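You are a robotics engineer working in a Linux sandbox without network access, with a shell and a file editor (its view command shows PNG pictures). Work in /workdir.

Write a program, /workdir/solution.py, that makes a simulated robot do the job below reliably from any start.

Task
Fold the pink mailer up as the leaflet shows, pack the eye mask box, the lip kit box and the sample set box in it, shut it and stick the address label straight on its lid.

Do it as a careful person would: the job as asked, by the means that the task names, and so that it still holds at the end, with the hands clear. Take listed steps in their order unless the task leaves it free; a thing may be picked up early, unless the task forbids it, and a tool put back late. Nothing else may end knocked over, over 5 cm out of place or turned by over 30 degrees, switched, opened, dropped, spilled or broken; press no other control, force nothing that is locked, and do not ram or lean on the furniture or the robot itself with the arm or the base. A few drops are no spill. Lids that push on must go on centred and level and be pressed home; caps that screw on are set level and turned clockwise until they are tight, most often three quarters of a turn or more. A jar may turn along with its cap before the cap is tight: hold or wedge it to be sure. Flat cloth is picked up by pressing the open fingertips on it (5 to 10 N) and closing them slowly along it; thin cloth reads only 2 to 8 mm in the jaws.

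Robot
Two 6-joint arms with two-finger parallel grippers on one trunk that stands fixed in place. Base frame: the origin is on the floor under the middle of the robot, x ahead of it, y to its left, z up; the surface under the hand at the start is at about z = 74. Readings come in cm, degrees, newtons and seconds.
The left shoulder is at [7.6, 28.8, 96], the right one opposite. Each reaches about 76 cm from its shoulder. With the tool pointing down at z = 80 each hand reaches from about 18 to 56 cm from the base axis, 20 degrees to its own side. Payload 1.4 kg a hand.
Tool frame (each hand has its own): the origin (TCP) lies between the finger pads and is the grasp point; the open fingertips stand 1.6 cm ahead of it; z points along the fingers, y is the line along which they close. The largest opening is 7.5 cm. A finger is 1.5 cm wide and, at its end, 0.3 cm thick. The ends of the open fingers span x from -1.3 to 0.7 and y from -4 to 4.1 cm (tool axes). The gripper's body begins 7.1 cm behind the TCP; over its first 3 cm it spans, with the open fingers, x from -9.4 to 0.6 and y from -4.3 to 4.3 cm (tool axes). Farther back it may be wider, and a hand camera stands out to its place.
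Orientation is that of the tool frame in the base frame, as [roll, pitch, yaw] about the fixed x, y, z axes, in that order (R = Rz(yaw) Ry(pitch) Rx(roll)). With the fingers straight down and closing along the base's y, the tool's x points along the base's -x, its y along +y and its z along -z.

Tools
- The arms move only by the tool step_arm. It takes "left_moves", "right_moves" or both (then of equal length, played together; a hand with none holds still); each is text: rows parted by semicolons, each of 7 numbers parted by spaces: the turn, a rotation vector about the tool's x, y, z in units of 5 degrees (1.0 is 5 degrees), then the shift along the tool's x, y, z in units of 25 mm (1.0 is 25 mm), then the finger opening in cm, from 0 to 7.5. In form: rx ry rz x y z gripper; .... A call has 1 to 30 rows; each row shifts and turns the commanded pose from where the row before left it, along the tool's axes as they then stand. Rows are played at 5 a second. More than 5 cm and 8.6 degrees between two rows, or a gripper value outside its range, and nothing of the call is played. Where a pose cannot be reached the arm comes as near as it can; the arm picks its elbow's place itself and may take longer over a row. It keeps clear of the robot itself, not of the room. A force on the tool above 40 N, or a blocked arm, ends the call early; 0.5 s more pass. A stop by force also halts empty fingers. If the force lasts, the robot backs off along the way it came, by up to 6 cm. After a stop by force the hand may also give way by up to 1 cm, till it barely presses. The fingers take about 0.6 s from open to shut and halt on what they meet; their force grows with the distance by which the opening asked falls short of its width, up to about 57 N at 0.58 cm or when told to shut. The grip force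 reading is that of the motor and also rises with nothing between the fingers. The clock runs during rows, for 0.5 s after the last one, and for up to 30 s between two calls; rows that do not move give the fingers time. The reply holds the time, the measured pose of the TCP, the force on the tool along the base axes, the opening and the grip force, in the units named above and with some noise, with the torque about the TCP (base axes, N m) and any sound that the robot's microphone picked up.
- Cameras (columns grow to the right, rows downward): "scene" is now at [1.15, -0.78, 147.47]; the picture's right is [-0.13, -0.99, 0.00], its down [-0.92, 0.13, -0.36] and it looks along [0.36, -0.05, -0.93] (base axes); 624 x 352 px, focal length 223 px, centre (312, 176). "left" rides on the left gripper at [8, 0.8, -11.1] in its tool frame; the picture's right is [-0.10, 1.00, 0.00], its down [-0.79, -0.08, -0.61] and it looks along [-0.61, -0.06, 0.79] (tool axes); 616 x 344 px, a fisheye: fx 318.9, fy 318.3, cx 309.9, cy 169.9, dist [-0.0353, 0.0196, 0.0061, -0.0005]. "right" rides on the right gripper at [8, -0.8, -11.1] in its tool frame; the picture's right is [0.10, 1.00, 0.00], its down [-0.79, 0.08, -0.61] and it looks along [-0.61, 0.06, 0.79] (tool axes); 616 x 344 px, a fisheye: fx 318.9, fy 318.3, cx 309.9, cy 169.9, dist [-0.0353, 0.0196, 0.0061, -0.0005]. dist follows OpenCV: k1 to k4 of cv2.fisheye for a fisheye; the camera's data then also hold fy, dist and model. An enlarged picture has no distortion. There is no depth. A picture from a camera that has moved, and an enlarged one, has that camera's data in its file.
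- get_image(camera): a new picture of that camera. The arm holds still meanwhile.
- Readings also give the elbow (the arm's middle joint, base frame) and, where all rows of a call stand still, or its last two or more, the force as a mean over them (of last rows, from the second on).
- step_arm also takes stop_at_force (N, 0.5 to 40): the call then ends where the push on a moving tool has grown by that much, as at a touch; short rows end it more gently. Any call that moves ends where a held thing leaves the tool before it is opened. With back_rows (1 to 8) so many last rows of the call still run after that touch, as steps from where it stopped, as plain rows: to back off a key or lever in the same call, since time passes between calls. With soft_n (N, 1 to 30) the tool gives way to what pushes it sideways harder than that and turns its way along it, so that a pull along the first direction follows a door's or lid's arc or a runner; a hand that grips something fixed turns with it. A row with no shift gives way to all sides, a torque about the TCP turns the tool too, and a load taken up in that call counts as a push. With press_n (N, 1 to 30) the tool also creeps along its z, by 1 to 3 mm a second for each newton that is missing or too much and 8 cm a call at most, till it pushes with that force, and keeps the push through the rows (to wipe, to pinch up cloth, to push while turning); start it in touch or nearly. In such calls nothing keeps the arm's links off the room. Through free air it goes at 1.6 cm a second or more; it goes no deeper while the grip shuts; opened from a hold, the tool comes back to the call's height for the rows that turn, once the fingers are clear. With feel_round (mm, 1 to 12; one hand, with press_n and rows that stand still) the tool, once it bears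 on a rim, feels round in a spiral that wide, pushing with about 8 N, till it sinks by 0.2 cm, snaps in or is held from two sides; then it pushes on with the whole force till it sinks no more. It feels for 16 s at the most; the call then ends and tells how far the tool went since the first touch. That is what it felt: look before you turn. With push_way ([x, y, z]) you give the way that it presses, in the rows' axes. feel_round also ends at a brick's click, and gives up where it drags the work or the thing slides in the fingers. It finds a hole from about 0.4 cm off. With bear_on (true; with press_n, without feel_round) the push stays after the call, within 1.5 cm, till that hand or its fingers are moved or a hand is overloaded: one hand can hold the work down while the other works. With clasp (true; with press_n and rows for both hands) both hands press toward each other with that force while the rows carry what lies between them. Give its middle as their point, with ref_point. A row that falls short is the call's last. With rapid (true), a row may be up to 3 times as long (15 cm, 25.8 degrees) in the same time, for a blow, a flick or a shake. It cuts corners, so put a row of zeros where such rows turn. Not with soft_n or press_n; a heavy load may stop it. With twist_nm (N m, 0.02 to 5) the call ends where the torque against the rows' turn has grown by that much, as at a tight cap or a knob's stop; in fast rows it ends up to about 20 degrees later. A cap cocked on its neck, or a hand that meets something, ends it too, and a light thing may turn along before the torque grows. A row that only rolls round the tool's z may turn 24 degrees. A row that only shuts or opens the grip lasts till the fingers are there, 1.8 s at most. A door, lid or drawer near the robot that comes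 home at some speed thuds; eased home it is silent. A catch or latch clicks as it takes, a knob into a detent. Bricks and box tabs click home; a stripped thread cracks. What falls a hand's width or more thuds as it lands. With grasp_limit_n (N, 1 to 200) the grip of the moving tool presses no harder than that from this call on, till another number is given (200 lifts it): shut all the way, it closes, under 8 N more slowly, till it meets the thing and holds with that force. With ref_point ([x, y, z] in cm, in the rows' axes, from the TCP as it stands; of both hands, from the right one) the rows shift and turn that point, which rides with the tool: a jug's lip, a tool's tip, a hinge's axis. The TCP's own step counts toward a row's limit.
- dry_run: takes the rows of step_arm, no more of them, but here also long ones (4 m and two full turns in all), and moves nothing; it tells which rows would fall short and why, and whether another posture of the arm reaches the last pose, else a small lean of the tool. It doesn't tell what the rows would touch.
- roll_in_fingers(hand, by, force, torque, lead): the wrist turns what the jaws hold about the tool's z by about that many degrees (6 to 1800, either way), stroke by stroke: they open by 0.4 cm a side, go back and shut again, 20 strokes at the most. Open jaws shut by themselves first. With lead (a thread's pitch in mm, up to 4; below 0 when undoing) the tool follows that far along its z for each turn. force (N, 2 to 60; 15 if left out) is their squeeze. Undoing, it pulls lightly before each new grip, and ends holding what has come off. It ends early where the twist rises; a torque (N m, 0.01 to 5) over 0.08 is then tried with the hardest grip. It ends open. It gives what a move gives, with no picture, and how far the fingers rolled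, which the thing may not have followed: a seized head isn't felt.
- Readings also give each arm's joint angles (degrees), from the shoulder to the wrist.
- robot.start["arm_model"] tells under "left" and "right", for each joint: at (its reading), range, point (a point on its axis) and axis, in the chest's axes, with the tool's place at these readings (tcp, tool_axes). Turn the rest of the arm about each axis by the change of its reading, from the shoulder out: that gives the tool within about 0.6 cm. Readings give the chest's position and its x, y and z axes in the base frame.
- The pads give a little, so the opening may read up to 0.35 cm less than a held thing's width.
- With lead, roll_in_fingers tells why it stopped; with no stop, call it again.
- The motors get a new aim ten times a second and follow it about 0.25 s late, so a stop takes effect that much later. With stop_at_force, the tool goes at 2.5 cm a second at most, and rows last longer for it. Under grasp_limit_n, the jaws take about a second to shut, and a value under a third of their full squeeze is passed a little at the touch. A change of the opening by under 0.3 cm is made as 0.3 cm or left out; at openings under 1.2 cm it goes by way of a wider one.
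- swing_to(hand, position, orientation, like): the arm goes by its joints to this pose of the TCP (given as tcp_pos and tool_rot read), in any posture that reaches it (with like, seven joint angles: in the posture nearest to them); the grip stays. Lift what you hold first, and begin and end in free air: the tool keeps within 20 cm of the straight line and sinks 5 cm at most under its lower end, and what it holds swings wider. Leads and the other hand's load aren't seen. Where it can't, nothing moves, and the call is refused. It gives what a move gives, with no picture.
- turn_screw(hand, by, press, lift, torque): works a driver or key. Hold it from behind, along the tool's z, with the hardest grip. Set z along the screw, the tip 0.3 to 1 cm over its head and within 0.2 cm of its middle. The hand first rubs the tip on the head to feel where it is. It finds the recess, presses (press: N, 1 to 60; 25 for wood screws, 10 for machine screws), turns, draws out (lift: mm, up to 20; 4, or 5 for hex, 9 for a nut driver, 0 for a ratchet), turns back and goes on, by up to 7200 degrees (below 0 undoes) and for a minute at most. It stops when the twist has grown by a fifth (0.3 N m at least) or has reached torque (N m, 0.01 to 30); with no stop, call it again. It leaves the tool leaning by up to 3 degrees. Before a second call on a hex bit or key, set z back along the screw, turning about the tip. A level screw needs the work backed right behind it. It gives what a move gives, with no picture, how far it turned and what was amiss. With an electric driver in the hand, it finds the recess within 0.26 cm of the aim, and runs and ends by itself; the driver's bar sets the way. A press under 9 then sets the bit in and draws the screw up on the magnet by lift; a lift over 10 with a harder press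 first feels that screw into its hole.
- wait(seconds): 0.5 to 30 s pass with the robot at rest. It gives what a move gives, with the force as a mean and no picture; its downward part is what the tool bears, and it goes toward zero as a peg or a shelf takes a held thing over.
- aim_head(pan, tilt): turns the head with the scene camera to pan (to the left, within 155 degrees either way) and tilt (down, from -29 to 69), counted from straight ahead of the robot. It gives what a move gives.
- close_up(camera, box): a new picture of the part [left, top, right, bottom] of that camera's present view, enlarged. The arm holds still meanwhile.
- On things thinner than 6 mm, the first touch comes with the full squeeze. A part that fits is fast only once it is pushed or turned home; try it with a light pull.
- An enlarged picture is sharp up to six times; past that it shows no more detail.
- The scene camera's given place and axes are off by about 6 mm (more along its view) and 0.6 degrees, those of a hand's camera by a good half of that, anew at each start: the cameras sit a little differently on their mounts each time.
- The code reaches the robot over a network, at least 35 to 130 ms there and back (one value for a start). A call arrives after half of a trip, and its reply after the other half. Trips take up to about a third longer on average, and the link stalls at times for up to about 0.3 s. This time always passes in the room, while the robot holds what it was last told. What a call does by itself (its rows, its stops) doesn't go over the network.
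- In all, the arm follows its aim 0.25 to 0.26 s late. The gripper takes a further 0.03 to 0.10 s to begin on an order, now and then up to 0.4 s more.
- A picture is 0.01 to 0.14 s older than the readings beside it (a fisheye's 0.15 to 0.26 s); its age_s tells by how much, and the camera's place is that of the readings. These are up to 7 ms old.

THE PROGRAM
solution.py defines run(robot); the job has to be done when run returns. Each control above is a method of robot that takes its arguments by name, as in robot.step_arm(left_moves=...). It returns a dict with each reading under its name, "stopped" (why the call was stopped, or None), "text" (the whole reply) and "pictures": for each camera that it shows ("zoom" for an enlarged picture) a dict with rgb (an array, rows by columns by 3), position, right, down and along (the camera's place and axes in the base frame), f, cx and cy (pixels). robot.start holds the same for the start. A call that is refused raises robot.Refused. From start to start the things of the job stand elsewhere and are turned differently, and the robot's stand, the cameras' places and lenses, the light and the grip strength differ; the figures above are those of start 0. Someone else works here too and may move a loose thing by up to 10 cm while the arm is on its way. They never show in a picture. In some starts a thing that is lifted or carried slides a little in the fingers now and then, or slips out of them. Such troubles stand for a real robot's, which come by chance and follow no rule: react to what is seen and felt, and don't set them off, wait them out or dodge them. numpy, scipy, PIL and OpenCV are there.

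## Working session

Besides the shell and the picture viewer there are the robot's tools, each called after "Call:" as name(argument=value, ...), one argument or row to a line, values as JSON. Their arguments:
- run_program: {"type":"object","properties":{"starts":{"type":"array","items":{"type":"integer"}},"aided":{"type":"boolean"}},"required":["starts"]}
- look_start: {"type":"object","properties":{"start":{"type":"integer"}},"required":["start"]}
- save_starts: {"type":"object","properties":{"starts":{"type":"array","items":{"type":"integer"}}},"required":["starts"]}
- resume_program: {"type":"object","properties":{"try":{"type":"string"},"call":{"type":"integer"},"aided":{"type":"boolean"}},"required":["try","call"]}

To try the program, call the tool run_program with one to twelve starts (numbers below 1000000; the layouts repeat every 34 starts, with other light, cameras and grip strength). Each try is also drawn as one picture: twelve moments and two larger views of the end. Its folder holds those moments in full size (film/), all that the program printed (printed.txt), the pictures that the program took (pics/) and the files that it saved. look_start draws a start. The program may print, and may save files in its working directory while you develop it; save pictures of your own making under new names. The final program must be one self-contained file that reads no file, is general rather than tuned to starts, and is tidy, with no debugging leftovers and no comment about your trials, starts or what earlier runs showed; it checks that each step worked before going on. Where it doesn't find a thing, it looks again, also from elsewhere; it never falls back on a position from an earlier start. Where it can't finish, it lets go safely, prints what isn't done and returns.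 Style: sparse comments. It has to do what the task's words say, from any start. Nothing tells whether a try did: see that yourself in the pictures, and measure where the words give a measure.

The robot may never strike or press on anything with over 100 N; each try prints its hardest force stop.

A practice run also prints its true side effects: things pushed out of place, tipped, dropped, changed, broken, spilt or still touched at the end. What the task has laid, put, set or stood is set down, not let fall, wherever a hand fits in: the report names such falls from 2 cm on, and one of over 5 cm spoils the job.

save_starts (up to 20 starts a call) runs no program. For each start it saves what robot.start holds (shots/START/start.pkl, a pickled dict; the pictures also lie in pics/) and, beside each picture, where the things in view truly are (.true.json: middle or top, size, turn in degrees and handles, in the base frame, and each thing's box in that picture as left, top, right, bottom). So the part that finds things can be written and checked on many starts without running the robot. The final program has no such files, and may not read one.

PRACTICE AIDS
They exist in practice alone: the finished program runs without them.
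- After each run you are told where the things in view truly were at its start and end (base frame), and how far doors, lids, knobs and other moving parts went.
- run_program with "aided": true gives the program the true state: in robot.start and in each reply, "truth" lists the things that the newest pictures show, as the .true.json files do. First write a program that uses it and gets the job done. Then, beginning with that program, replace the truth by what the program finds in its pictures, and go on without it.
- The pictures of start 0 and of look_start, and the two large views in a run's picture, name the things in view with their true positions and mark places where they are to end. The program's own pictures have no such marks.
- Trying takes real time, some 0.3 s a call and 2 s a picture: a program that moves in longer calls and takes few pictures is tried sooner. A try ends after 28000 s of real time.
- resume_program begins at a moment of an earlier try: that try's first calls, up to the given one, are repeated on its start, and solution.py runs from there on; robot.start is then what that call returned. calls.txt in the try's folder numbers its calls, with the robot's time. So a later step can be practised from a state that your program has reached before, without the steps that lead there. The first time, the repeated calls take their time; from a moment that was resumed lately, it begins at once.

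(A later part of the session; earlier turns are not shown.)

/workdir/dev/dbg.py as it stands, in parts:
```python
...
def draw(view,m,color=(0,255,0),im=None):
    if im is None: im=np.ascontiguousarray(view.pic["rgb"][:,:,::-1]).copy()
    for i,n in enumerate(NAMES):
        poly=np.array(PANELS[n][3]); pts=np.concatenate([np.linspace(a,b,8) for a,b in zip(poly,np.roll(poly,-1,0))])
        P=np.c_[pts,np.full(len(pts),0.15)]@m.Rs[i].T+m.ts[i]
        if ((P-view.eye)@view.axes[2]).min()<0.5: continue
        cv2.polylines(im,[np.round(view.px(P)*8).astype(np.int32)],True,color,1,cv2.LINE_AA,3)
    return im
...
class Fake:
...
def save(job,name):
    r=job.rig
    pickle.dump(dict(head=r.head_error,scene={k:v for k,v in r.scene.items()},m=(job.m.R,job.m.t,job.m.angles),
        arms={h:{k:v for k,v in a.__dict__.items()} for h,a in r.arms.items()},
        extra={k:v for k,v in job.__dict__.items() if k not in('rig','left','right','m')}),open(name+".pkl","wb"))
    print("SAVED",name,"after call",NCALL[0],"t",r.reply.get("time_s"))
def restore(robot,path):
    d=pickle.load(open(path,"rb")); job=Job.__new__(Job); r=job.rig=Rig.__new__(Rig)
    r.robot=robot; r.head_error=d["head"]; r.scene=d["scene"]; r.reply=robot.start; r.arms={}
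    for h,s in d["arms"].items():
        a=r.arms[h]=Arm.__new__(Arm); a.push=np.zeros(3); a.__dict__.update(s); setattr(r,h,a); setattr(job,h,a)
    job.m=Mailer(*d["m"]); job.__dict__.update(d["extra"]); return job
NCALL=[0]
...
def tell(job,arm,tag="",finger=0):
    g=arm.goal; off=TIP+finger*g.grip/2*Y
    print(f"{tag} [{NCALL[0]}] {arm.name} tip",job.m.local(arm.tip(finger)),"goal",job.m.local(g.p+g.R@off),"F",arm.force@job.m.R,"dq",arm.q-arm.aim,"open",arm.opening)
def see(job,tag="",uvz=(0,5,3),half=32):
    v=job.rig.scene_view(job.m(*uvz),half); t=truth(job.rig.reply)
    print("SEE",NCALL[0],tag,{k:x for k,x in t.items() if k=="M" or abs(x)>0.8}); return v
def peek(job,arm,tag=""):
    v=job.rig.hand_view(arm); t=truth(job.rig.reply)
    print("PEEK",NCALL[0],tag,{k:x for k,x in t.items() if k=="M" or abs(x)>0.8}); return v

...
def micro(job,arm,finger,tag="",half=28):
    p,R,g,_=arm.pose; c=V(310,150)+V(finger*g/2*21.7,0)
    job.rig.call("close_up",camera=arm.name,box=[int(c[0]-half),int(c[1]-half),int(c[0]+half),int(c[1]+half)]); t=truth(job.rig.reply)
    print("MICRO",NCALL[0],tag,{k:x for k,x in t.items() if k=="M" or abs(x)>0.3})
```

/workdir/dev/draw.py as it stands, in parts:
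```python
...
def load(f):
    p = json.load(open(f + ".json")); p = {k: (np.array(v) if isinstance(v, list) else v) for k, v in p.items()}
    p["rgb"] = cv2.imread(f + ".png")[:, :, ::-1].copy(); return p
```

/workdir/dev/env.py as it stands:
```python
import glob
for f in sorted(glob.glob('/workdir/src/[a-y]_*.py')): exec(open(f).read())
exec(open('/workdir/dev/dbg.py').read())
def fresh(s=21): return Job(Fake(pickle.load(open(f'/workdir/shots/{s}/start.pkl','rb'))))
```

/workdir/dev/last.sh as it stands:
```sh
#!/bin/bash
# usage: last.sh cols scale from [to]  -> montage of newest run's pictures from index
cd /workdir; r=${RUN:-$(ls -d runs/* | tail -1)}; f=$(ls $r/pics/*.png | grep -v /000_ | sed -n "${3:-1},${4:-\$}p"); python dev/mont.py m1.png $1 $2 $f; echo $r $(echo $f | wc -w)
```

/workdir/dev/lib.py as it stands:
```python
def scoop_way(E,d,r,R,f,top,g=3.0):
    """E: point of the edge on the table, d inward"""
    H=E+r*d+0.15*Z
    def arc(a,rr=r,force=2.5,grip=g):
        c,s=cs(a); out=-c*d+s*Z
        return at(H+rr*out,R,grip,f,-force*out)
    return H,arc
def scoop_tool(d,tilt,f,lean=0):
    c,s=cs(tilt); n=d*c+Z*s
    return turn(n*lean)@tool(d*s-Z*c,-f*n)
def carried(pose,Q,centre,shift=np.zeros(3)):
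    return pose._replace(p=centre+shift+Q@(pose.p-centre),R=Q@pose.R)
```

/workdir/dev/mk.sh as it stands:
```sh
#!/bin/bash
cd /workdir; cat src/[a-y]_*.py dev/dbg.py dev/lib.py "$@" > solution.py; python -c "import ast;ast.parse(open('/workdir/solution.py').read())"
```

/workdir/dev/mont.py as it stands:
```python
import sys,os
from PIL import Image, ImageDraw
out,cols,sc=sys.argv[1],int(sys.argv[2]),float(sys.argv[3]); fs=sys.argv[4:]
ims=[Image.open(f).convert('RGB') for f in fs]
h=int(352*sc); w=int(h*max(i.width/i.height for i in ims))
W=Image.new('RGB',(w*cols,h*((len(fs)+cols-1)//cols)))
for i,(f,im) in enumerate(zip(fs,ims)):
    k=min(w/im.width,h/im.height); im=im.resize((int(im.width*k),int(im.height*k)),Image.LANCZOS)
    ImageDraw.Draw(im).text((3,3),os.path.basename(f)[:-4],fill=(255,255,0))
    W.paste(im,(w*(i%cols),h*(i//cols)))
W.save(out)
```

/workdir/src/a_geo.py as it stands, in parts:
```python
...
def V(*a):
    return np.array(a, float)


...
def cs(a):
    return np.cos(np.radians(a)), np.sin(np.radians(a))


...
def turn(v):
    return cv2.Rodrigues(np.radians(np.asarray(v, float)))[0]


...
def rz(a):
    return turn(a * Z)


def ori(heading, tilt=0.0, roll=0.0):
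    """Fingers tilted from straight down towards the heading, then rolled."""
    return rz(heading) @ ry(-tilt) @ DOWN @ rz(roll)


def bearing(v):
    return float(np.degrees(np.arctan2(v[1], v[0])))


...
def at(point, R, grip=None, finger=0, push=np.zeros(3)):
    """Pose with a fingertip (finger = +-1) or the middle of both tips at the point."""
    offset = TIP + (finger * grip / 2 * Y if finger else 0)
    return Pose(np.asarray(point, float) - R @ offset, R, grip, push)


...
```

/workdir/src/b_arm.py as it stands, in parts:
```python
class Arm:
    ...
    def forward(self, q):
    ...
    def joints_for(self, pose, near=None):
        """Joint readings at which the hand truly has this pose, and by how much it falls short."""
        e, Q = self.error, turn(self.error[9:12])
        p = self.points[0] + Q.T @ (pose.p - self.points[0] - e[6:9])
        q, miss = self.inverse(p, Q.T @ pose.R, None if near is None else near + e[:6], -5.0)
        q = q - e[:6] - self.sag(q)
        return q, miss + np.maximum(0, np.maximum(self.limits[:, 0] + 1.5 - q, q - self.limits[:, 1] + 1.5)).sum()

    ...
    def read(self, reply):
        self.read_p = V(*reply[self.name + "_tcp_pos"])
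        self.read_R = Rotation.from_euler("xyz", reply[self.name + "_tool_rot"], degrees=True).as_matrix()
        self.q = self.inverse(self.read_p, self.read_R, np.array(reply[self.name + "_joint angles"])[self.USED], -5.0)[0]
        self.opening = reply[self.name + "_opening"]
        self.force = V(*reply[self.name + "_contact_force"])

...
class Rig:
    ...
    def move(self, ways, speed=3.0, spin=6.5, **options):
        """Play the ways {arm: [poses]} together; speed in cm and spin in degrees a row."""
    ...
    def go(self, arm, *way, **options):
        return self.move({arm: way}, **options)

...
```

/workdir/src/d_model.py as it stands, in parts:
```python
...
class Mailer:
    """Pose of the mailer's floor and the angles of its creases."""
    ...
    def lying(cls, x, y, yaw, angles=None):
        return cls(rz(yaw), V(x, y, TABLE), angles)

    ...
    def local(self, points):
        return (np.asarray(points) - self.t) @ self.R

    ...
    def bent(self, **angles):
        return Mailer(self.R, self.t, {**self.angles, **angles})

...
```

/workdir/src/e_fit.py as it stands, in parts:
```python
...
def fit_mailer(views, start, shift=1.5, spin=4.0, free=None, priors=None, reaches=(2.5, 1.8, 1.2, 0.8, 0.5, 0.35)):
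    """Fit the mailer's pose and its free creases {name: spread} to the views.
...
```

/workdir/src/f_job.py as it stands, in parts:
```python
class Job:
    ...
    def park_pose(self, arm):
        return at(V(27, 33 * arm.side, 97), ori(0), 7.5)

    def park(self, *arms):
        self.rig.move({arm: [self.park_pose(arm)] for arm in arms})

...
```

View /workdir/m1.png

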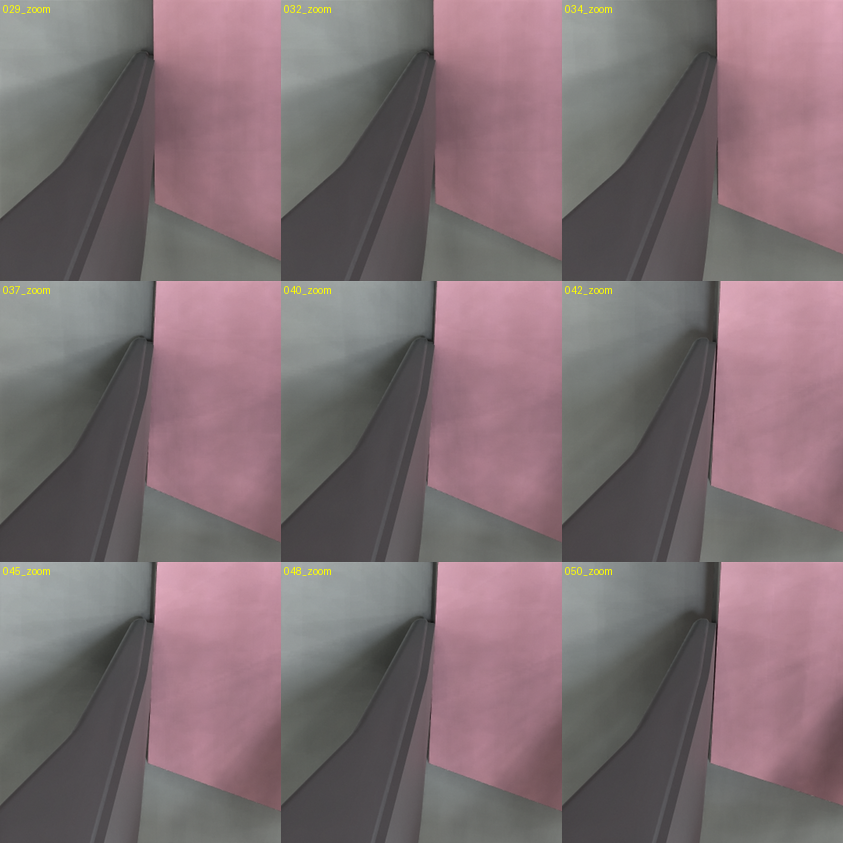

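```bash
cd /workdir
cat > dev/e.py <<'E'
def run(robot):
    job=restore(robot,"/workdir/runs/021_start4/cal.pkl"); NCALL[0]=18; rig=job.rig; m=job.m
    L,Rt=job.left,job.right; U,W=m.R[:,0],m.R[:,1]
    RH=ori(-50,18); P=m(-5,5,0.3)
    d=-U; f=-1; tilt=8; R=scoop_tool(d,tilt,f); E=m(14.42,8.6); g=4
    H,arc=scoop_way(E,d,5.44,R,f,55,g)
    rig.move({L:[at(P+8*Z,RH,7.5),at(P+1*Z,RH,7.5)],Rt:[at(E-1.5*d+8*Z,R,g,f),at(E-1.5*d+1.5*Z,R,g,f)]})
    rig.go(L,at(P,RH,7.5),at(P,RH,7.5,push=-18*Z),speed=0.7)
    rig.go(Rt,at(E-1.0*d+0.1*Z,R,g,f),at(E-1.0*d+0.1*Z,R,g,f,-1.5*Z),at(E+0.1*Z,R,g,f,-1*Z),at(E+0.1*Z,R,g,f,-1*Z+6*d),speed=0.7)
    a0=0
    for a1 in (30,45,60):
        rig.go(Rt,*[arc(a,force=6) for a in range(a0+5,a1+1,5)]); a0=a1; tell(job,Rt,a1,f); micro(job,Rt,f,half=40)
    rig.go(Rt,arc(45,5.44,0),arc(30,7.5,0)); micro(job,Rt,f,"released",half=60)
    tilt=40; g=3; R=scoop_tool(d,tilt,f); H,arc=scoop_way(E,d,5.44,R,f,55)
    rig.go(Rt,arc(4,7,0),arc(4,5,0),arc(10,4,0),arc(30,2.5,0),arc(50,2.2,0),speed=1); tell(job,Rt,"in",f); peek(job,Rt)
    G=at(H+2.2*(-cs(50)[0]*d+cs(50)[1]*Z),R,0)
    rig.go(Rt,arc(50,2.2,0,2),arc(50,2.2,0,1),G,G,G); tell(job,Rt,"shut"); peek(job,Rt)
    rig.go(L,at(P+1*Z,RH,7.5),at(P+8*Z,RH,7.5),job.park_pose(L)); save(job,"pinched")
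    for a1 in (25,50):
        rig.go(Rt,carried(G,turn(U*(a1-12.5)),m(0,5.9,0.15)),carried(G,turn(U*a1),m(0,5.9,0.15))); tell(job,Rt,a1); see(job)
    G=carried(G,turn(U*22),m(0,5.9,0.15)); rig.go(Rt,G)
    rig.go(Rt,*[carried(G,rz(-44*k),m.t,k*V(1.4,8,0)) for k in np.linspace(0.1,1,10)]); see(job)
    G=Rt.goal; rig.go(Rt,G._replace(grip=3),G._replace(grip=3),G._replace(grip=3,p=G.p-6*G.R[:,2])); job.park(Rt); see(job); save(job,"carried")
E
dev/mk.sh dev/e.py
```

```text
(no output)
```

Call:
resume_program(
  try="021_start4",
  call=18,
  aided=true,
)

```text
start 4: the program ran to its end; ended at 65 s after 26 calls; force stops 0; side effects: none; picture: runs/024_start4/film.png
truly, at the start (base frame, cm): pink mailer middle [36.6, -5.0, 74.1], turned -91.0 degrees; eye mask box middle [46.0, -43.1, 74.8], turned -52.0 degrees; pink mailer inside top [37.0, -5.0, 74.3], turned -91.0 degrees; lip kit box middle [29.1, -38.5, 74.8], turned -45.0 degrees; sample set box middle [51.3, -26.4, 74.8], turned 76.0 degrees; address label middle [39.3, 32.5, 81.5], turned -111.0 degrees; pink mailer right inner wall middle [36.3, -24.4, 74.1], turned to 0.0 degrees (shut 90.0, open 0.0); label feeder middle [42.6, 31.2, 77.7], turned -111.0 degrees; pink mailer right wall top middle [36.4, -21.0, 74.1], turned to 0.0 degrees (shut 90.0, open 0.0); pink mailer right front ear middle [27.5, -16.5, 74.1], turned to -0.0 degrees (shut 90.0, open 0.0); pink mailer right outer wall middle [36.4, -17.5, 74.1], turned to -0.0 degrees (shut 90.0, open 0.0); pink mailer right back ear middle [45.4, -16.8, 74.1], turned to 0.0 degrees (shut 90.0, open 0.0); pink mailer front wall middle [27.6, -4.9, 74.1], turned to 0.0 degrees (shut 90.0, open 0.0); pink mailer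 left inner wall middle [37.0, 14.4, 74.1], turned to 0.0 degrees (shut 90.0, open 0.0); mailer leaflet middle [63.4, 36.2, 87.3], turned -90.0 degrees; pink mailer left wall top middle [36.9, 11.0, 74.1], turned to 0.0 degrees (shut 90.0, open 0.0)
truly, at the end (base frame, cm): pink mailer middle [36.4, 3.8, 74.2], turned -135.0 degrees; eye mask box middle [46.0, -43.1, 74.8], turned -52.0 degrees; pink mailer inside top [36.7, 3.5, 74.3], turned -135.0 degrees; lip kit box middle [29.1, -38.5, 74.8], turned -45.0 degrees; sample set box middle [51.3, -26.4, 74.8], turned 76.0 degrees; address label middle [39.3, 32.5, 81.5], turned -111.0 degrees; label feeder middle [42.6, 31.2, 77.7], turned -111.0 degrees; pink mailer right lid wing middle [41.5, -16.0, 77.8], turned to 0.0 degrees (shut 90.0, open 0.0); pink mailer left front ear middle [38.3, 18.3, 74.2], turned to 0.5 degrees (shut 90.0, open 0.0); pink mailer right back ear middle [34.5, -10.3, 76.1], turned to 24.7 degrees (shut 90.0, open 0.0); pink mailer right inner wall middle [22.8, -10.1, 74.1], turned to 0.0 degrees (shut 90.0, open 0.0); pink mailer front wall middle [30.0, 10.1, 74.2], turned to 0.5 degrees (shut 90.0, open 0.0); pink mailer right wall top middle [25.2, -7.6, 74.1], turned to 0.0 degrees (shut 90.0, open 0.0); pink mailer left wall top middle [47.7, 15.1, 74.2], turned to 0.0 degrees (shut 90.0, open 0.0); pink mailer left outer wall middle [45.2, 12.7, 74.2], turned to 0.3 degrees (shut 90.0, open 0.0); pink mailer right outer wall middle [27.7, -5.1, 74.2], turned to -0.0 degrees (shut 90.0, open 0.0)
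truly, parts that move: pink mailer right inner wall turns from 90 (shut) to 0 (open) degrees: 0 at the start, 0 to 0 on the way, 0 at the end; pink mailer right wall top turns from 90 (shut) to 0 (open) degrees: 0 at the start, 0 to 0 on the way, 0 at the end; pink mailer right front ear turns from 90 (shut) to 0 (open) degrees: -0 at the start, -0 to -0 on the way, 0 at the end; pink mailer right outer wall turns from 90 (shut) to 0 (open) degrees: -0 at the start, -0 to -0 on the way, -0 at the end; pink mailer right back ear turns from 90 (shut) to 0 (open) degrees: 0 at the start, 0 to 50.4 on the way, 24.7 at the end; pink mailer front wall turns from 90 (shut) to 0 (open) degrees: 0 at the start, 0 to 1.1 on the way, 0.5 at the end; pink mailer left inner wall turns from 90 (shut) to 0 (open) degrees: 0 at the start, 0 to 0 on the way, 0 at the end; pink mailer left wall top turns from 90 (shut) to 0 (open) degrees: 0 at the start, 0 to 0 on the way, 0 at the end
30 [22] right tip [13.94  8.54  1.81] goal [13.7   8.58  2.86] F [ 3.8   0.08 -1.  ] dq [ 0.04  1.18  0.51 -1.43  0.54 -0.4 ] open 4.06
MICRO 23  {'M': ([36.6, -5.0, 74.1], -91.0, 0), 'earBR': 15.9}
45 [24] right tip [13.44  8.55  2.95] goal [12.84  8.58  3.99] F [2.86 1.86 0.4 ] dq [-0.01  1.34  0.17 -0.78  1.57 -0.4 ] open 4.06
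MICRO 25  {'M': ([36.6, -5.0, 74.1], -91.0, 0), 'earBR': 29.2}
60 [26] right tip [12.96  8.54  3.66] goal [11.72  8.58  4.85] F [ 4.42 -0.71  0.7 ] dq [-0.31  1.48  0.34 -0.57  2.69 -0.86] open 4.06
MICRO 27  {'M': ([36.6, -5.0, 74.1], -91.0, 0), 'earBR': 39.0}
MICRO 29 released {'M': ([36.6, -5.0, 74.1], -91.0, 0), 'earBR': 14.4}
in [30] right tip [10.92  8.47  1.25] goal [10.4   8.58  1.82] F [ 1.23  3.23 -1.9 ] dq [-0.41  0.78 -0.25  0.4   0.63 -0.86] open 3.04
PEEK 31  {'M': ([36.6, -5.0, 74.1], -91.0, 0), 'earBR': 39.7}
shut [32] right tip [10.37  8.51  1.72] goal [10.4   8.58  1.83] F [-1.09 -0.42  0.5 ] dq [ 0.12  0.06  0.08 -0.07  0.18 -0.03] open 0.2
PEEK 33  {'M': ([36.7, -5.0, 74.1], -91.0, 0), 'earBR': 49.8}
SAVED pinched after call 34 t 53.0
25 [35] right tip [10.19  7.24  2.9 ] goal [10.4   7.62  2.81] F [ 1.66  2.04 -0.1 ] dq [-0.06  0.16 -0.34  1.27 -0.97  0.76] open 0.2
SEE 36  {'M': ([36.5, -4.9, 74.2], -92.0, 1), 'earBR': 48.5, 'back': 22.2, 'front': 1.1}
50 [37] right tip [10.26  6.18  3.24] goal [10.4   6.34  3.29] F [0.58 0.81 3.5 ] dq [-0.31  0.54 -0.18 -0.15 -1.23  0.74] open 0.2
SEE 38  {'M': ([36.7, -4.8, 74.2], -93.0, 0), 'earBR': 47.4, 'back': 48.6, 'front': 1.0}
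SEE 41  {'M': ([36.9, 3.0, 74.2], -133.0, 0), 'earBR': 50.4, 'back': 21.6}
   NOTE 42 right hand out of reach, approached as far as the arm can: row 4 (row 4: the arm would meet the robot's body; short by 2.1 cm and 0.0 degrees)
SEE 44  {'M': ([36.4, 3.8, 74.2], -135.0, 0), 'earBR': 24.7}
SAVED carried after call 44 t None
```

```bash
cd /workdir; dev/last.sh 3 0.7
```

```text
runs/024_start4 10
```

View /workdir/m1.png

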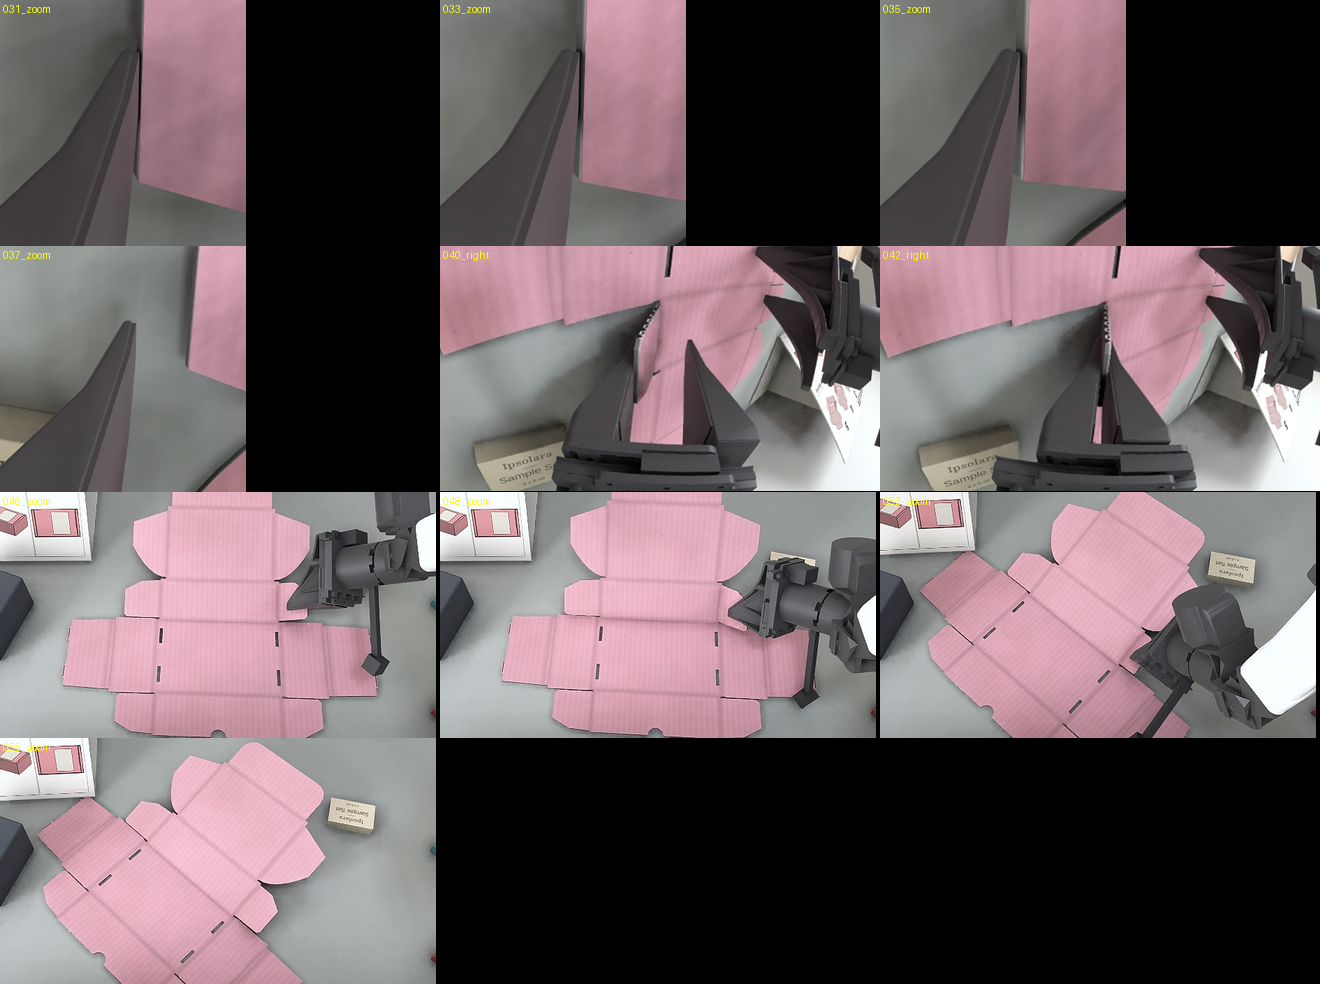

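```bash
cd /workdir
cat > dev/t.py <<'E'
exec(open('dev/env.py').read()); exec(open('dev/lib.py').read())
job=restore(Fake(pickle.load(open('shots/4/start.pkl','rb'))),"runs/024_start4/carried.pkl"); m=job.m
a=job.right
p,R,pts,ax=a.forward(V(0,30,80,50,90,0)); print((pts-p)@R); print(ax@R); print(a.limits)
m=Mailer.lying(35.6,3.3,-135); U,W=m.R[:,0],m.R[:,1]
def stick(d,tilt,roll): return ori(bearing(d),tilt,roll)
for tilt in (50,60):
  for roll in (-120,-90,-60,0,60,90,120):
    R=stick(-U,tilt,roll); out=[]
    for th in (5,45,90,135,175):
        c,s=cs(th); q,miss=a.joints_for(at(m(11.5,5.9+13.5*c,13.5*s),R,0)); out.append(f"{miss:.1f}/{q[5]:.0f}")
    print(tilt,roll,m.local(m.t+R[:,0]),out)
E
python dev/t.py
```

```text
[[ 41.73   0.   -15.06]
 [ 38.46   0.   -18.22]
 [ 18.23   0.   -35.19]
 [ -4.4    0.   -24.03]
 [ -8.35   0.   -16.63]
 [ -4.4   -0.   -13.1 ]]
[[-0.34  0.   -0.94]
 [ 0.    1.   -0.  ]
 [ 0.    1.   -0.  ]
 [ 0.    1.   -0.  ]
 [ 1.   -0.   -0.  ]
 [-0.    0.    1.  ]]
[[-148.  173.]
 [ -88.  118.]
 [   2.  175.]
 [ -88.   88.]
 [   2.  178.]
 [-118.  118.]]
50 -120 [-0.32  0.87  0.38] ['11.8/-121', '9.4/-121', '0.0/-116', '0.0/-97', '0.0/-90']
50 -90 [0. 1. 0.] ['0.0/-110', '0.0/-103', '0.0/-85', '0.0/-67', '0.0/-61']
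50 -60 [ 0.32  0.87 -0.38] ['0.0/-79', '0.0/-73', '0.0/-56', '0.0/-40', '0.0/-33']
50 0 [ 0.64 -0.   -0.77] ['0.0/-24', '0.0/-18', '0.0/-3', '0.0/13', '0.0/20']
50 60 [ 0.32 -0.87 -0.38] ['0.0/30', '0.0/35', '0.0/50', '0.0/67', '0.0/74']
50 90 [-0. -1.  0.] ['0.0/57', '0.0/62', '0.0/78', '0.0/96', '0.0/104']
50 120 [-0.32 -0.87  0.38] ['0.0/86', '0.0/91', '0.0/108', '9.8/125', '12.6/125']
60 -120 [-0.25  0.87  0.43] ['17.8/-121', '8.5/-121', '2.2/-116', '0.0/-100', '1.3/-93']
60 -90 [0. 1. 0.] ['1.7/-107', '0.0/-101', '0.0/-85', '0.0/-70', '0.0/-64']
60 -60 [ 0.25  0.87 -0.43] ['0.0/-77', '0.0/-71', '0.0/-56', '0.0/-42', '0.0/-36']
60 0 [ 0.5  -0.   -0.87] ['0.0/-21', '0.0/-16', '0.0/-2', '0.0/12', '0.0/18']
60 60 [ 0.25 -0.87 -0.43] ['0.0/33', '0.0/38', '0.0/52', '0.0/67', '7.6/73']
60 90 [-0. -1.  0.] ['0.0/61', '0.0/66', '0.0/80', '0.5/96', '14.2/103']
60 120 [-0.25 -0.87  0.43] ['0.0/90', '0.0/95', '0.0/110', '12.2/125', '30.4/125']
```

```bash
cd /workdir; cat >> dev/lib.py <<'E'
def refit(job,m,free,tag="",uvz=(0,3,4),half=34,shift=1.0,spin=3.0):
    job.m=m; v=see(job,tag,uvz,half); fit=fit_mailer([v],m,shift,spin,free); job.m=fit.mailer
    print("   FIT",fit.mailer.t[:2],round(fit.mailer.yaw,1),{k:(round(fit.mailer[k]),round(fit.spread[k],1)) for k in free},round(fit.share,2),fit.count)
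    cv2.imwrite(f"fit{NCALL[0]:03d}.png",draw(v,fit.mailer)); return fit.mailer
E
cat > dev/e.py <<'E'
def run(robot):
    job=restore(robot,"/workdir/runs/024_start4/carried.pkl"); NCALL[0]=44; rig=job.rig; m=job.m
    L,Rt=job.left,job.right
    m=refit(job,Mailer.lying(m.t[0]+1.4,m.t[1]+8,m.yaw-44,dict(back=18,earBR=25)),dict(back=8,earBR=10))
    U,W=m.R[:,0],m.R[:,1]
    RH=ori(bearing(W),14); P=m(-19.2,0,0.3); gh=5
    def stick(th,u=11.3,r=13.5,push=np.zeros(3)):
        c,s=cs(th); return at(m(u,5.9+r*c,0.15+r*s),ori(bearing(-U),np.interp(th,(20,90,140,170),(55,45,20,10)),np.interp(th,(90,170),(90,60))),0,push=push)
    rig.move({L:[at(P+10*Z,RH,gh),at(P+1*Z,RH,gh)],Rt:[stick(40,17),stick(6,16)]})
    rig.move({L:[at(P,RH,gh),at(P,RH,gh,push=-18*Z)],Rt:[stick(5,11.3)]},speed=0.7); tell(job,L); tell(job,Rt); see(job,"under")
    a0=5
    for a1 in (55,95,135,165):
        rig.go(Rt,*[stick(a) for a in range(a0+10,a1+1,10)],speed=2); a0=a1; tell(job,Rt,a1); see(job)
    rig.go(Rt,stick(172,10.5),stick(177,10),stick(177,10,push=-5*Z),speed=1); tell(job,Rt,"press"); see(job)
    rig.go(Rt,*[stick(a) for a in range(170,59,-10)],stick(60,18),speed=2.5)
    rig.move({L:[at(P+1*Z,RH,gh),at(P+12*Z,RH,gh),job.park_pose(L)],Rt:[job.park_pose(Rt)]})
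    refit(job,m.bent(back=85,earBR=10),dict(back=12,earBR=10,lid=5,wingR=5)); save(job,"back")
E
dev/mk.sh dev/e.py
```

```text
(no output)
```

Call:
resume_program(
  try="024_start4",
  call=44,
  aided=true,
)

```text
start 4: the program ran to its end; ended at 90 s after 17 calls; force stops 0; side effects: none; picture: runs/025_start4/film.png
truly, at the start (base frame, cm): pink mailer middle [36.6, -5.0, 74.1], turned -91.0 degrees; eye mask box middle [46.0, -43.1, 74.8], turned -52.0 degrees; pink mailer inside top [37.0, -5.0, 74.3], turned -91.0 degrees; lip kit box middle [29.1, -38.5, 74.8], turned -45.0 degrees; sample set box middle [51.3, -26.4, 74.8], turned 76.0 degrees; address label middle [39.3, 32.5, 81.5], turned -111.0 degrees; pink mailer right inner wall middle [36.3, -24.4, 74.1], turned to 0.0 degrees (shut 90.0, open 0.0); label feeder middle [42.6, 31.2, 77.7], turned -111.0 degrees; pink mailer right wall top middle [36.4, -21.0, 74.1], turned to 0.0 degrees (shut 90.0, open 0.0); pink mailer right front ear middle [27.5, -16.5, 74.1], turned to -0.0 degrees (shut 90.0, open 0.0); pink mailer right outer wall middle [36.4, -17.5, 74.1], turned to -0.0 degrees (shut 90.0, open 0.0); pink mailer right back ear middle [45.4, -16.8, 74.1], turned to 0.0 degrees (shut 90.0, open 0.0); pink mailer front wall middle [27.6, -4.9, 74.1], turned to 0.0 degrees (shut 90.0, open 0.0); pink mailer left inner wall middle [37.0, 14.4, 74.1], turned to 0.0 degrees (shut 90.0, open 0.0); mailer leaflet middle [63.4, 36.2, 87.3], turned -90.0 degrees; pink mailer left wall top middle [36.9, 11.0, 74.1], turned to 0.0 degrees (shut 90.0, open 0.0)
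truly, at the end (base frame, cm): pink mailer middle [36.4, 3.7, 74.2], turned -135.0 degrees; eye mask box middle [46.0, -43.1, 74.8], turned -52.0 degrees; pink mailer inside top [36.7, 3.5, 74.3], turned -135.0 degrees; lip kit box middle [29.1, -38.5, 74.8], turned -45.0 degrees; sample set box middle [51.3, -26.4, 74.8], turned 76.0 degrees; address label middle [39.3, 32.5, 81.5], turned -111.0 degrees; label feeder middle [42.6, 31.2, 77.7], turned -111.0 degrees; pink mailer right lid wing middle [41.6, -16.1, 77.2], turned to 0.9 degrees (shut 90.0, open 0.0); pink mailer left front ear middle [38.2, 18.3, 74.2], turned to 1.3 degrees (shut 90.0, open 0.0); pink mailer right back ear middle [34.5, -10.4, 76.0], turned to 24.2 degrees (shut 90.0, open 0.0); pink mailer right inner wall middle [22.8, -10.1, 74.2], turned to 0.2 degrees (shut 90.0, open 0.0); pink mailer front wall middle [30.0, 10.1, 74.2], turned to 0.3 degrees (shut 90.0, open 0.0); pink mailer right wall top middle [25.2, -7.6, 74.2], turned to 0.2 degrees (shut 90.0, open 0.0); pink mailer left wall top middle [47.6, 15.1, 74.2], turned to -0.2 degrees (shut 90.0, open 0.0); pink mailer left outer wall middle [45.2, 12.6, 74.2], turned to 0.0 degrees (shut 90.0, open 0.0); pink mailer right outer wall middle [27.6, -5.2, 74.2], turned to 0.2 degrees (shut 90.0, open 0.0)
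truly, parts that move: pink mailer right inner wall turns from 90 (shut) to 0 (open) degrees: 0 at the start, 0 to 0.2 on the way, 0.2 at the end; pink mailer right wall top turns from 90 (shut) to 0 (open) degrees: 0 at the start, 0 to 0.2 on the way, 0.2 at the end; pink mailer right front ear turns from 90 (shut) to 0 (open) degrees: -0 at the start, -0 to 0.1 on the way, 0.1 at the end; pink mailer right outer wall turns from 90 (shut) to 0 (open) degrees: -0 at the start, -0 to 0.2 on the way, 0.2 at the end; pink mailer right back ear turns from 90 (shut) to 0 (open) degrees: 0 at the start, 0 to 50.4 on the way, 24.2 at the end; pink mailer front wall turns from 90 (shut) to 0 (open) degrees: 0 at the start, 0 to 1.1 on the way, 0.3 at the end; pink mailer left inner wall turns from 90 (shut) to 0 (open) degrees: 0 at the start, 0 to 0.2 on the way, 0.2 at the end; pink mailer left wall top turns from 90 (shut) to 0 (open) degrees: 0 at the start, -0.2 to 0 on the way, -0.2 at the end
SEE 45  {'M': ([36.4, 3.8, 74.2], -135.0, 0), 'earBR': 24.7}
   FIT [35.65  3.25] -134.7 {'back': (17, np.float64(0.4)), 'earBR': (23, np.float64(1.7))} 0.79 183
 [47] left tip [-19.05  -0.29   0.26] goal [-19.2   -0.01   0.29] F [ 0.79  2.05 20.3 ] dq [ 0.1  -0.19  0.43  0.22  0.26  0.17] open 4.92
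 [47] right tip [11.54 19.1   1.5 ] goal [11.3  19.35  1.32] F [ 0.42 -0.43  0.7 ] dq [-0.07 -0.42  1.13 -1.03 -0.05  0.32] open 0.0
SEE 48 under {'M': ([36.4, 3.8, 74.2], -135.0, 0), 'earBR': 24.7}
55 [49] right tip [11.64 13.65 11.43] goal [11.3  13.64 11.2 ] F [-0.92  0.22 -0.5 ] dq [-0.48 -1.13  0.65  0.34 -0.24 -0.27] open 0.0
SEE 50  {'M': ([36.4, 3.7, 74.2], -135.0, 0), 'wingR': 0.9, 'earFL': 1.3, 'earBR': 24.2, 'back': 14.7}
95 [51] right tip [11.59  4.64 13.79] goal [11.3   4.72 13.59] F [-1.33  1.78 -1.2 ] dq [-0.04 -1.2   0.44  0.63 -0.04  0.06] open 0.0
SEE 52  {'M': ([36.4, 3.7, 74.2], -135.0, 0), 'earFL': 1.3, 'earBR': 24.2}
135 [53] right tip [11.67 -3.73  9.77] goal [11.31 -3.64  9.68] F [ 1.98 -0.72 -0.8 ] dq [ 0.13 -0.8   0.62  0.28 -0.09  0.38] open 0.0
SEE 54  {'M': ([36.4, 3.7, 74.2], -135.0, 0), 'earFL': 1.3}
165 [55] right tip [11.56 -7.33  3.62] goal [11.32 -7.13  3.63] F [1.98 0.13 0.2 ] dq [ 0.33 -0.29  0.51 -0.13 -0.1   0.6 ] open 0.0
SEE 56  {'M': ([36.4, 3.7, 74.2], -135.0, 0), 'earFL': 1.3}
   NOTE 57 right hand out of reach, approached as far as the arm can: row 6 (row 6: the arm would meet the robot's body; short by 1.2 cm and 2.0 degrees)
press [57] right tip [10.88 -7.36  0.46] goal [10.88 -7.36  0.46] F [ 0.56 -0.14  2.5 ] dq [0. 0. 0. 0. 0. 0.] open 0.0
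SEE 58  {'M': ([36.4, 3.7, 74.2], -135.0, 0), 'earFL': 1.3}
SEE 61  {'M': ([36.4, 3.7, 74.2], -135.0, 0), 'wingR': 0.9, 'earFL': 1.3, 'earBR': 24.2}
   FIT [35.64  3.28] -134.7 {'back': (83, np.float64(2.7)), 'earBR': (10, np.float64(3.9)), 'lid': (-2, np.float64(3.7)), 'wingR': (1, np.float64(4.5))} 0.43 97
SAVED back after call 61 t None
```

```bash
cd /workdir; r=$(ls -d runs/* | tail -1); python dev/mont.py m1.png 3 0.9 $(ls $r/fit*.png) $(ls $r/pics/*.png | grep -v /000_ | sed -n '2,7p')
```

```text
(no output)
```

View /workdir/m1.png

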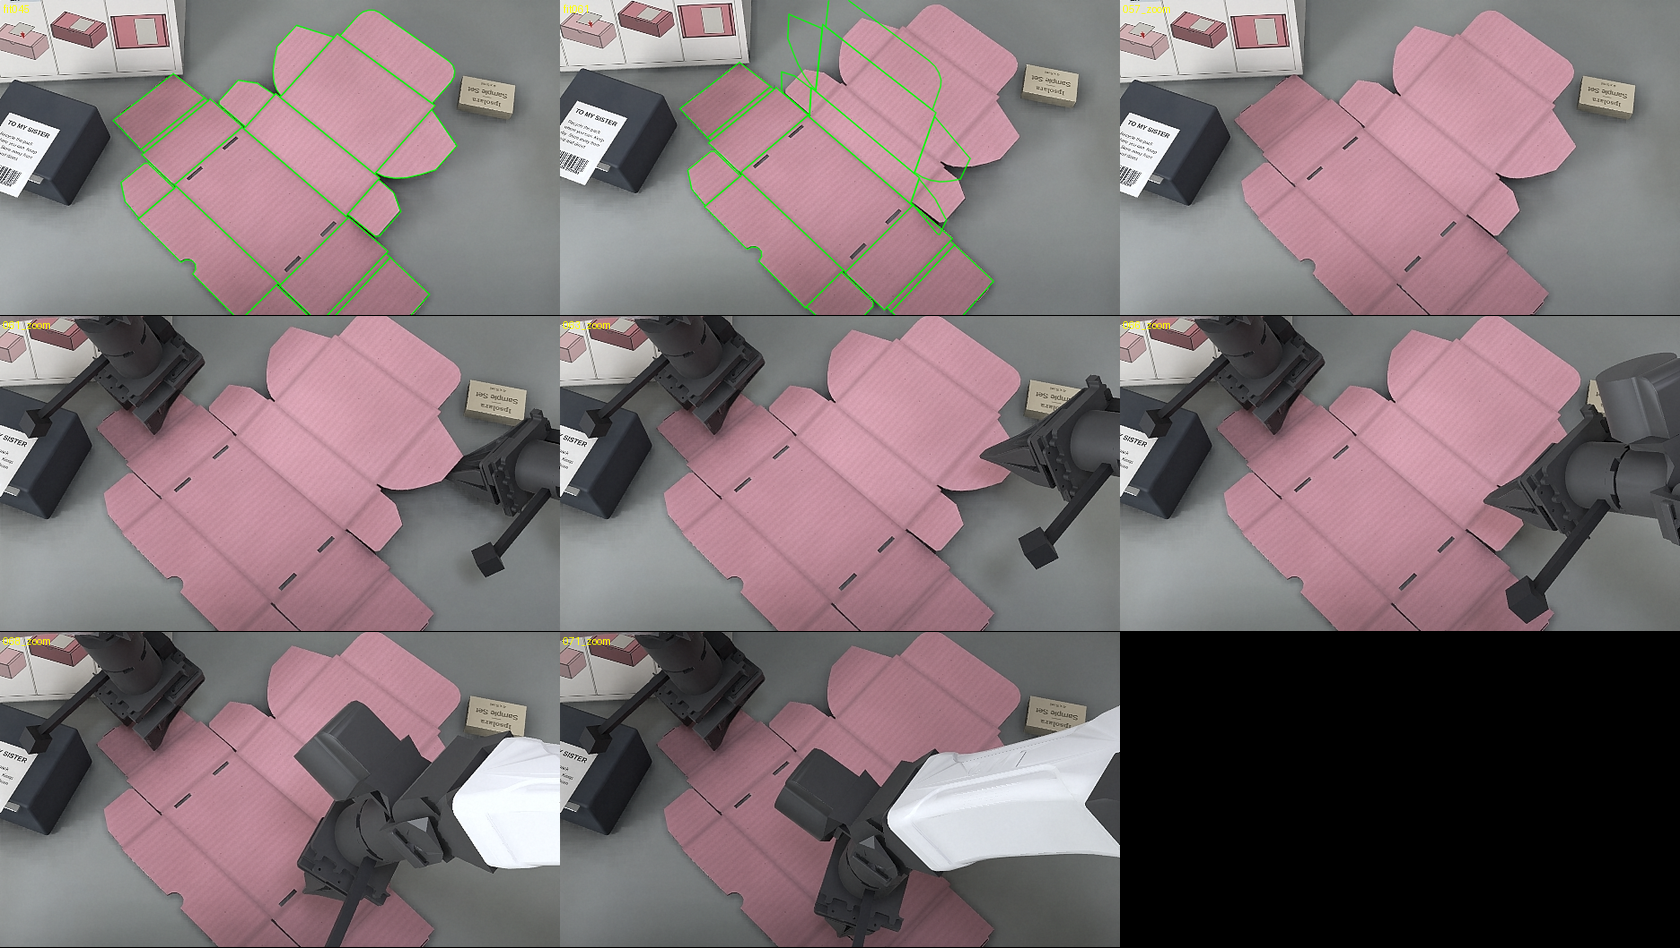

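```bash
cd /workdir; cat > dev/e.py <<'E'
def run(robot):
    job=restore(robot,"/workdir/runs/024_start4/carried.pkl"); NCALL[0]=44; rig=job.rig; m=job.m
    L,Rt=job.left,job.right
    m=job.m=Mailer.lying(35.65,3.25,-134.7,dict(back=17,earBR=25))
    U,W=m.R[:,0],m.R[:,1]
    RH=ori(bearing(W),22,90); P=m(-3,-4.5,0.3); gh=0
    def stick(th,u=None,push=np.zeros(3)):
        c,s=cs(th); r=np.interp(th,(110,170),(13.5,10.5)); u=u or np.interp(th,(5,30,120,160),(11,10,10.5,9))
        return at(m(u,5.9+r*c,0.15+r*s),ori(bearing(-U),np.interp(th,(20,90,140,170),(55,45,15,5)),90),0,push=push)
    rig.move({L:[at(P+10*Z,RH,gh),at(P+1*Z,RH,gh)],Rt:[stick(40,17),stick(6,16)]})
    rig.move({L:[at(P,RH,gh),at(P,RH,gh,push=-16*Z)],Rt:[stick(5)]},speed=0.7); tell(job,L); tell(job,Rt)
    a0=5
    for a1 in (35,65,105):
        rig.go(Rt,*[stick(a) for a in range(a0+10,a1+1,10)],speed=2); a0=a1; tell(job,Rt,a1); see(job)
    rig.go(L,at(P+1*Z,RH,gh),at(P+5*Z-8*W-8*U,RH,gh),job.park_pose(L)); see(job)
    for a1 in (135,165):
        rig.go(Rt,*[stick(a) for a in range(a0+10,a1+1,10)],speed=2); a0=a1; tell(job,Rt,a1); see(job)
    rig.go(Rt,stick(172),stick(177),stick(177,push=-5*Z),speed=1); tell(job,Rt,"press"); see(job)
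    rig.go(Rt,*[stick(a) for a in range(170,59,-10)],stick(60,18),speed=2.5)
    job.park(Rt)
    refit(job,m.bent(back=85,earBR=10),dict(back=12,earBR=10,lid=5,wingR=5),shift=2,spin=5); save(job,"back")
E
sed -i 's/round(fit.spread\[k\],1)/float(round(fit.spread[k],1))/' dev/lib.py; dev/mk.sh dev/e.py
```

```text
(no output)
```

Call:
resume_program(
  try="024_start4",
  call=44,
  aided=true,
)

```text
start 4: the program ran to its end; ended at 98 s after 19 calls; force stops 0; side effects: none; picture: runs/026_start4/film.png
truly, at the start (base frame, cm): pink mailer middle [36.6, -5.0, 74.1], turned -91.0 degrees; eye mask box middle [46.0, -43.1, 74.8], turned -52.0 degrees; pink mailer inside top [37.0, -5.0, 74.3], turned -91.0 degrees; lip kit box middle [29.1, -38.5, 74.8], turned -45.0 degrees; sample set box middle [51.3, -26.4, 74.8], turned 76.0 degrees; address label middle [39.3, 32.5, 81.5], turned -111.0 degrees; pink mailer right inner wall middle [36.3, -24.4, 74.1], turned to 0.0 degrees (shut 90.0, open 0.0); label feeder middle [42.6, 31.2, 77.7], turned -111.0 degrees; pink mailer right wall top middle [36.4, -21.0, 74.1], turned to 0.0 degrees (shut 90.0, open 0.0); pink mailer right front ear middle [27.5, -16.5, 74.1], turned to -0.0 degrees (shut 90.0, open 0.0); pink mailer right outer wall middle [36.4, -17.5, 74.1], turned to -0.0 degrees (shut 90.0, open 0.0); pink mailer right back ear middle [45.4, -16.8, 74.1], turned to 0.0 degrees (shut 90.0, open 0.0); pink mailer front wall middle [27.6, -4.9, 74.1], turned to 0.0 degrees (shut 90.0, open 0.0); pink mailer left inner wall middle [37.0, 14.4, 74.1], turned to 0.0 degrees (shut 90.0, open 0.0); mailer leaflet middle [63.4, 36.2, 87.3], turned -90.0 degrees; pink mailer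 left wall top middle [36.9, 11.0, 74.1], turned to 0.0 degrees (shut 90.0, open 0.0)
truly, at the end (base frame, cm): pink mailer middle [33.8, 8.6, 74.2], turned -155.0 degrees; eye mask box middle [46.0, -43.1, 74.8], turned -52.0 degrees; pink mailer inside top [34.0, 8.3, 74.3], turned -155.0 degrees; lip kit box middle [29.1, -38.5, 74.8], turned -45.0 degrees; sample set box middle [51.3, -26.4, 74.8], turned 76.0 degrees; address label middle [39.3, 32.5, 81.5], turned -111.0 degrees; label feeder middle [42.6, 31.2, 77.7], turned -111.0 degrees; pink mailer tuck flap middle [41.9, -8.7, 89.9], turned to -1.1 degrees (shut 90.0, open 0.0); pink mailer right lid wing middle [30.0, -7.2, 84.2], turned to 32.9 degrees (shut 90.0, open 0.0); pink mailer front wall middle [30.0, 16.8, 74.2], turned to 0.3 degrees (shut 90.0, open 0.0); pink mailer left front ear middle [40.6, 21.6, 74.2], turned to 1.3 degrees (shut 90.0, open 0.0); pink mailer right front ear middle [19.5, 11.8, 74.2], turned to 0.0 degrees (shut 90.0, open 0.0); pink mailer lid middle [39.6, -3.8, 83.3], turned to 3.9 degrees (shut 90.0, open 0.0); pink mailer left outer wall middle [45.1, 13.9, 74.2], turned to 0.1 degrees (shut 90.0, open 0.0); pink mailer left wall top middle [48.3, 15.4, 74.2], turned to 0.4 degrees (shut 90.0, open 0.0); pink mailer right back ear middle [26.5, -2.9, 77.0], turned to 18.3 degrees (shut 90.0, open 0.0)
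truly, parts that move: pink mailer right inner wall turns from 90 (shut) to 0 (open) degrees: 0 at the start, 0 to 0.8 on the way, 0.8 at the end; pink mailer right wall top turns from 90 (shut) to 0 (open) degrees: 0 at the start, 0 to 1.1 on the way, 0.8 at the end; pink mailer right front ear turns from 90 (shut) to 0 (open) degrees: -0 at the start, -0 to -0 on the way, 0 at the end; pink mailer right outer wall turns from 90 (shut) to 0 (open) degrees: -0 at the start, -1 to 0.2 on the way, -0.4 at the end; pink mailer right back ear turns from 90 (shut) to 0 (open) degrees: 0 at the start, 0 to 24.7 on the way, 18.3 at the end; pink mailer front wall turns from 90 (shut) to 0 (open) degrees: 0 at the start, 0 to 2.4 on the way, 0.3 at the end; pink mailer left inner wall turns from 90 (shut) to 0 (open) degrees: 0 at the start, 0 to 0 on the way, 0 at the end; pink mailer left wall top turns from 90 (shut) to 0 (open) degrees: 0 at the start, -0.4 to 0.4 on the way, 0.4 at the end
 [46] left tip [-2.88 -5.44  0.12] goal [-3.  -4.5  0.3] F [ 1.41 -1.7  20.1 ] dq [ 0.21 -0.53  0.58  1.58  0.08  0.62] open 0.0
 [46] right tip [11.26 19.14  1.42] goal [11.   19.35  1.32] F [ 0.49 -0.5   0.8 ] dq [-0.19 -0.07  1.09 -1.4  -0.17  0.41] open 0.0
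35 [47] right tip [11.12 16.45  6.93] goal [10.03 16.96  7.89] F [ 0.22  0.92 -2.9 ] dq [-0.36 -0.05  1.26  1.64  0.67 -0.45] open 0.0
SEE 48  {'M': ([36.6, 3.7, 74.2], -134.0, 1), 'wingR': 12.2, 'earBR': 24.7, 'lid': 2.9, 'back': 35.8}
65 [49] right tip [11.04 11.93 11.5 ] goal [10.2  11.6  12.38] F [-0.2   1.91 -2.2 ] dq [-0.51 -0.1   0.81  1.09  1.65 -0.19] open 0.0
SEE 50  {'M': ([36.6, 3.7, 74.4], -134.0, 2), 'wingR': 36.7, 'front': 2.4, 'earBR': 24.7, 'lid': 4.9, 'back': 49.0}
105 [51] right tip [11.17  2.99 12.72] goal [10.42  2.41 13.18] F [3.69 2.24 0.4 ] dq [-0.34 -0.73  0.69  1.27  1.68  0.21] open 0.0
SEE 52  {'M': ([36.6, 3.7, 74.2], -134.0, 0), 'wingR': 33.5, 'front': 1.3, 'earBR': 24.7, 'back': 95.2, 'lid': 5.8}
SEE 54  {'M': ([32.8, 9.6, 74.3], -154.0, 1), 'wingR': 18.9, 'lid': 2.2, 'earBR': 24.7, 'back': 60.5}
135 [55] right tip [10.15 -3.9  10.6 ] goal [ 9.95 -2.76  8.8 ] F [ 9.13  0.73 10.5 ] dq [ 0.57 -3.26 -0.07  1.7  -2.48 -0.89] open 0.0
SEE 56  {'M': ([31.7, 10.3, 74.1], -158.0, 0), 'wingR': 21.8, 'lid': 9.1, 'earBR': 24.7, 'back': 76.3}
165 [57] right tip [ 8.66 -7.13  5.04] goal [ 9.02 -4.48  2.92] F [ 5.93 -1.02 12.  ] dq [ 1.18 -1.9  -1.57  2.04 -5.91 -0.82] open 0.0
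SEE 58  {'M': ([32.7, 9.7, 74.2], -155.0, 0), 'earBR': 24.5, 'wingR': 58.6, 'outerR': -0.9, 'back': 97.0, 'lid': 15.5, 'tuck': -1.1}
press [59] right tip [ 8.93 -7.23  4.42] goal [ 9.02 -4.58  0.69] F [ 8.48 -0.19 27.8 ] dq [ 1.2  -5.17 -1.04  4.27 -5.86 -1.51] open 0.0
SEE 60  {'M': ([32.7, 9.7, 74.2], -155.0, 0), 'earBR': 24.3, 'wingR': 58.1, 'outerR': -1.0, 'topR': 1.1, 'back': 97.3, 'lid': 15.5, 'tuck': -1.1}
SEE 63  {'M': ([33.8, 8.6, 74.2], -155.0, 0), 'tuck': -1.1, 'wingR': 32.9, 'earFL': 1.3, 'lid': 3.9, 'earBR': 18.3}
   FIT [37.62  3.24] -133.6 {'back': (89, 3.7), 'earBR': (6, 5.2), 'lid': (1, 4.5), 'wingR': (0, 3.5)} 0.08 19
SAVED back after call 63 t None
```

```bash
cd /workdir; r=$(ls -d runs/* | tail -1); python dev/mont.py m1.png 3 0.7 $(ls $r/pics/*.png | grep -v /000_ ) $(ls $r/fit*.png)
```

```text
(no output)
```

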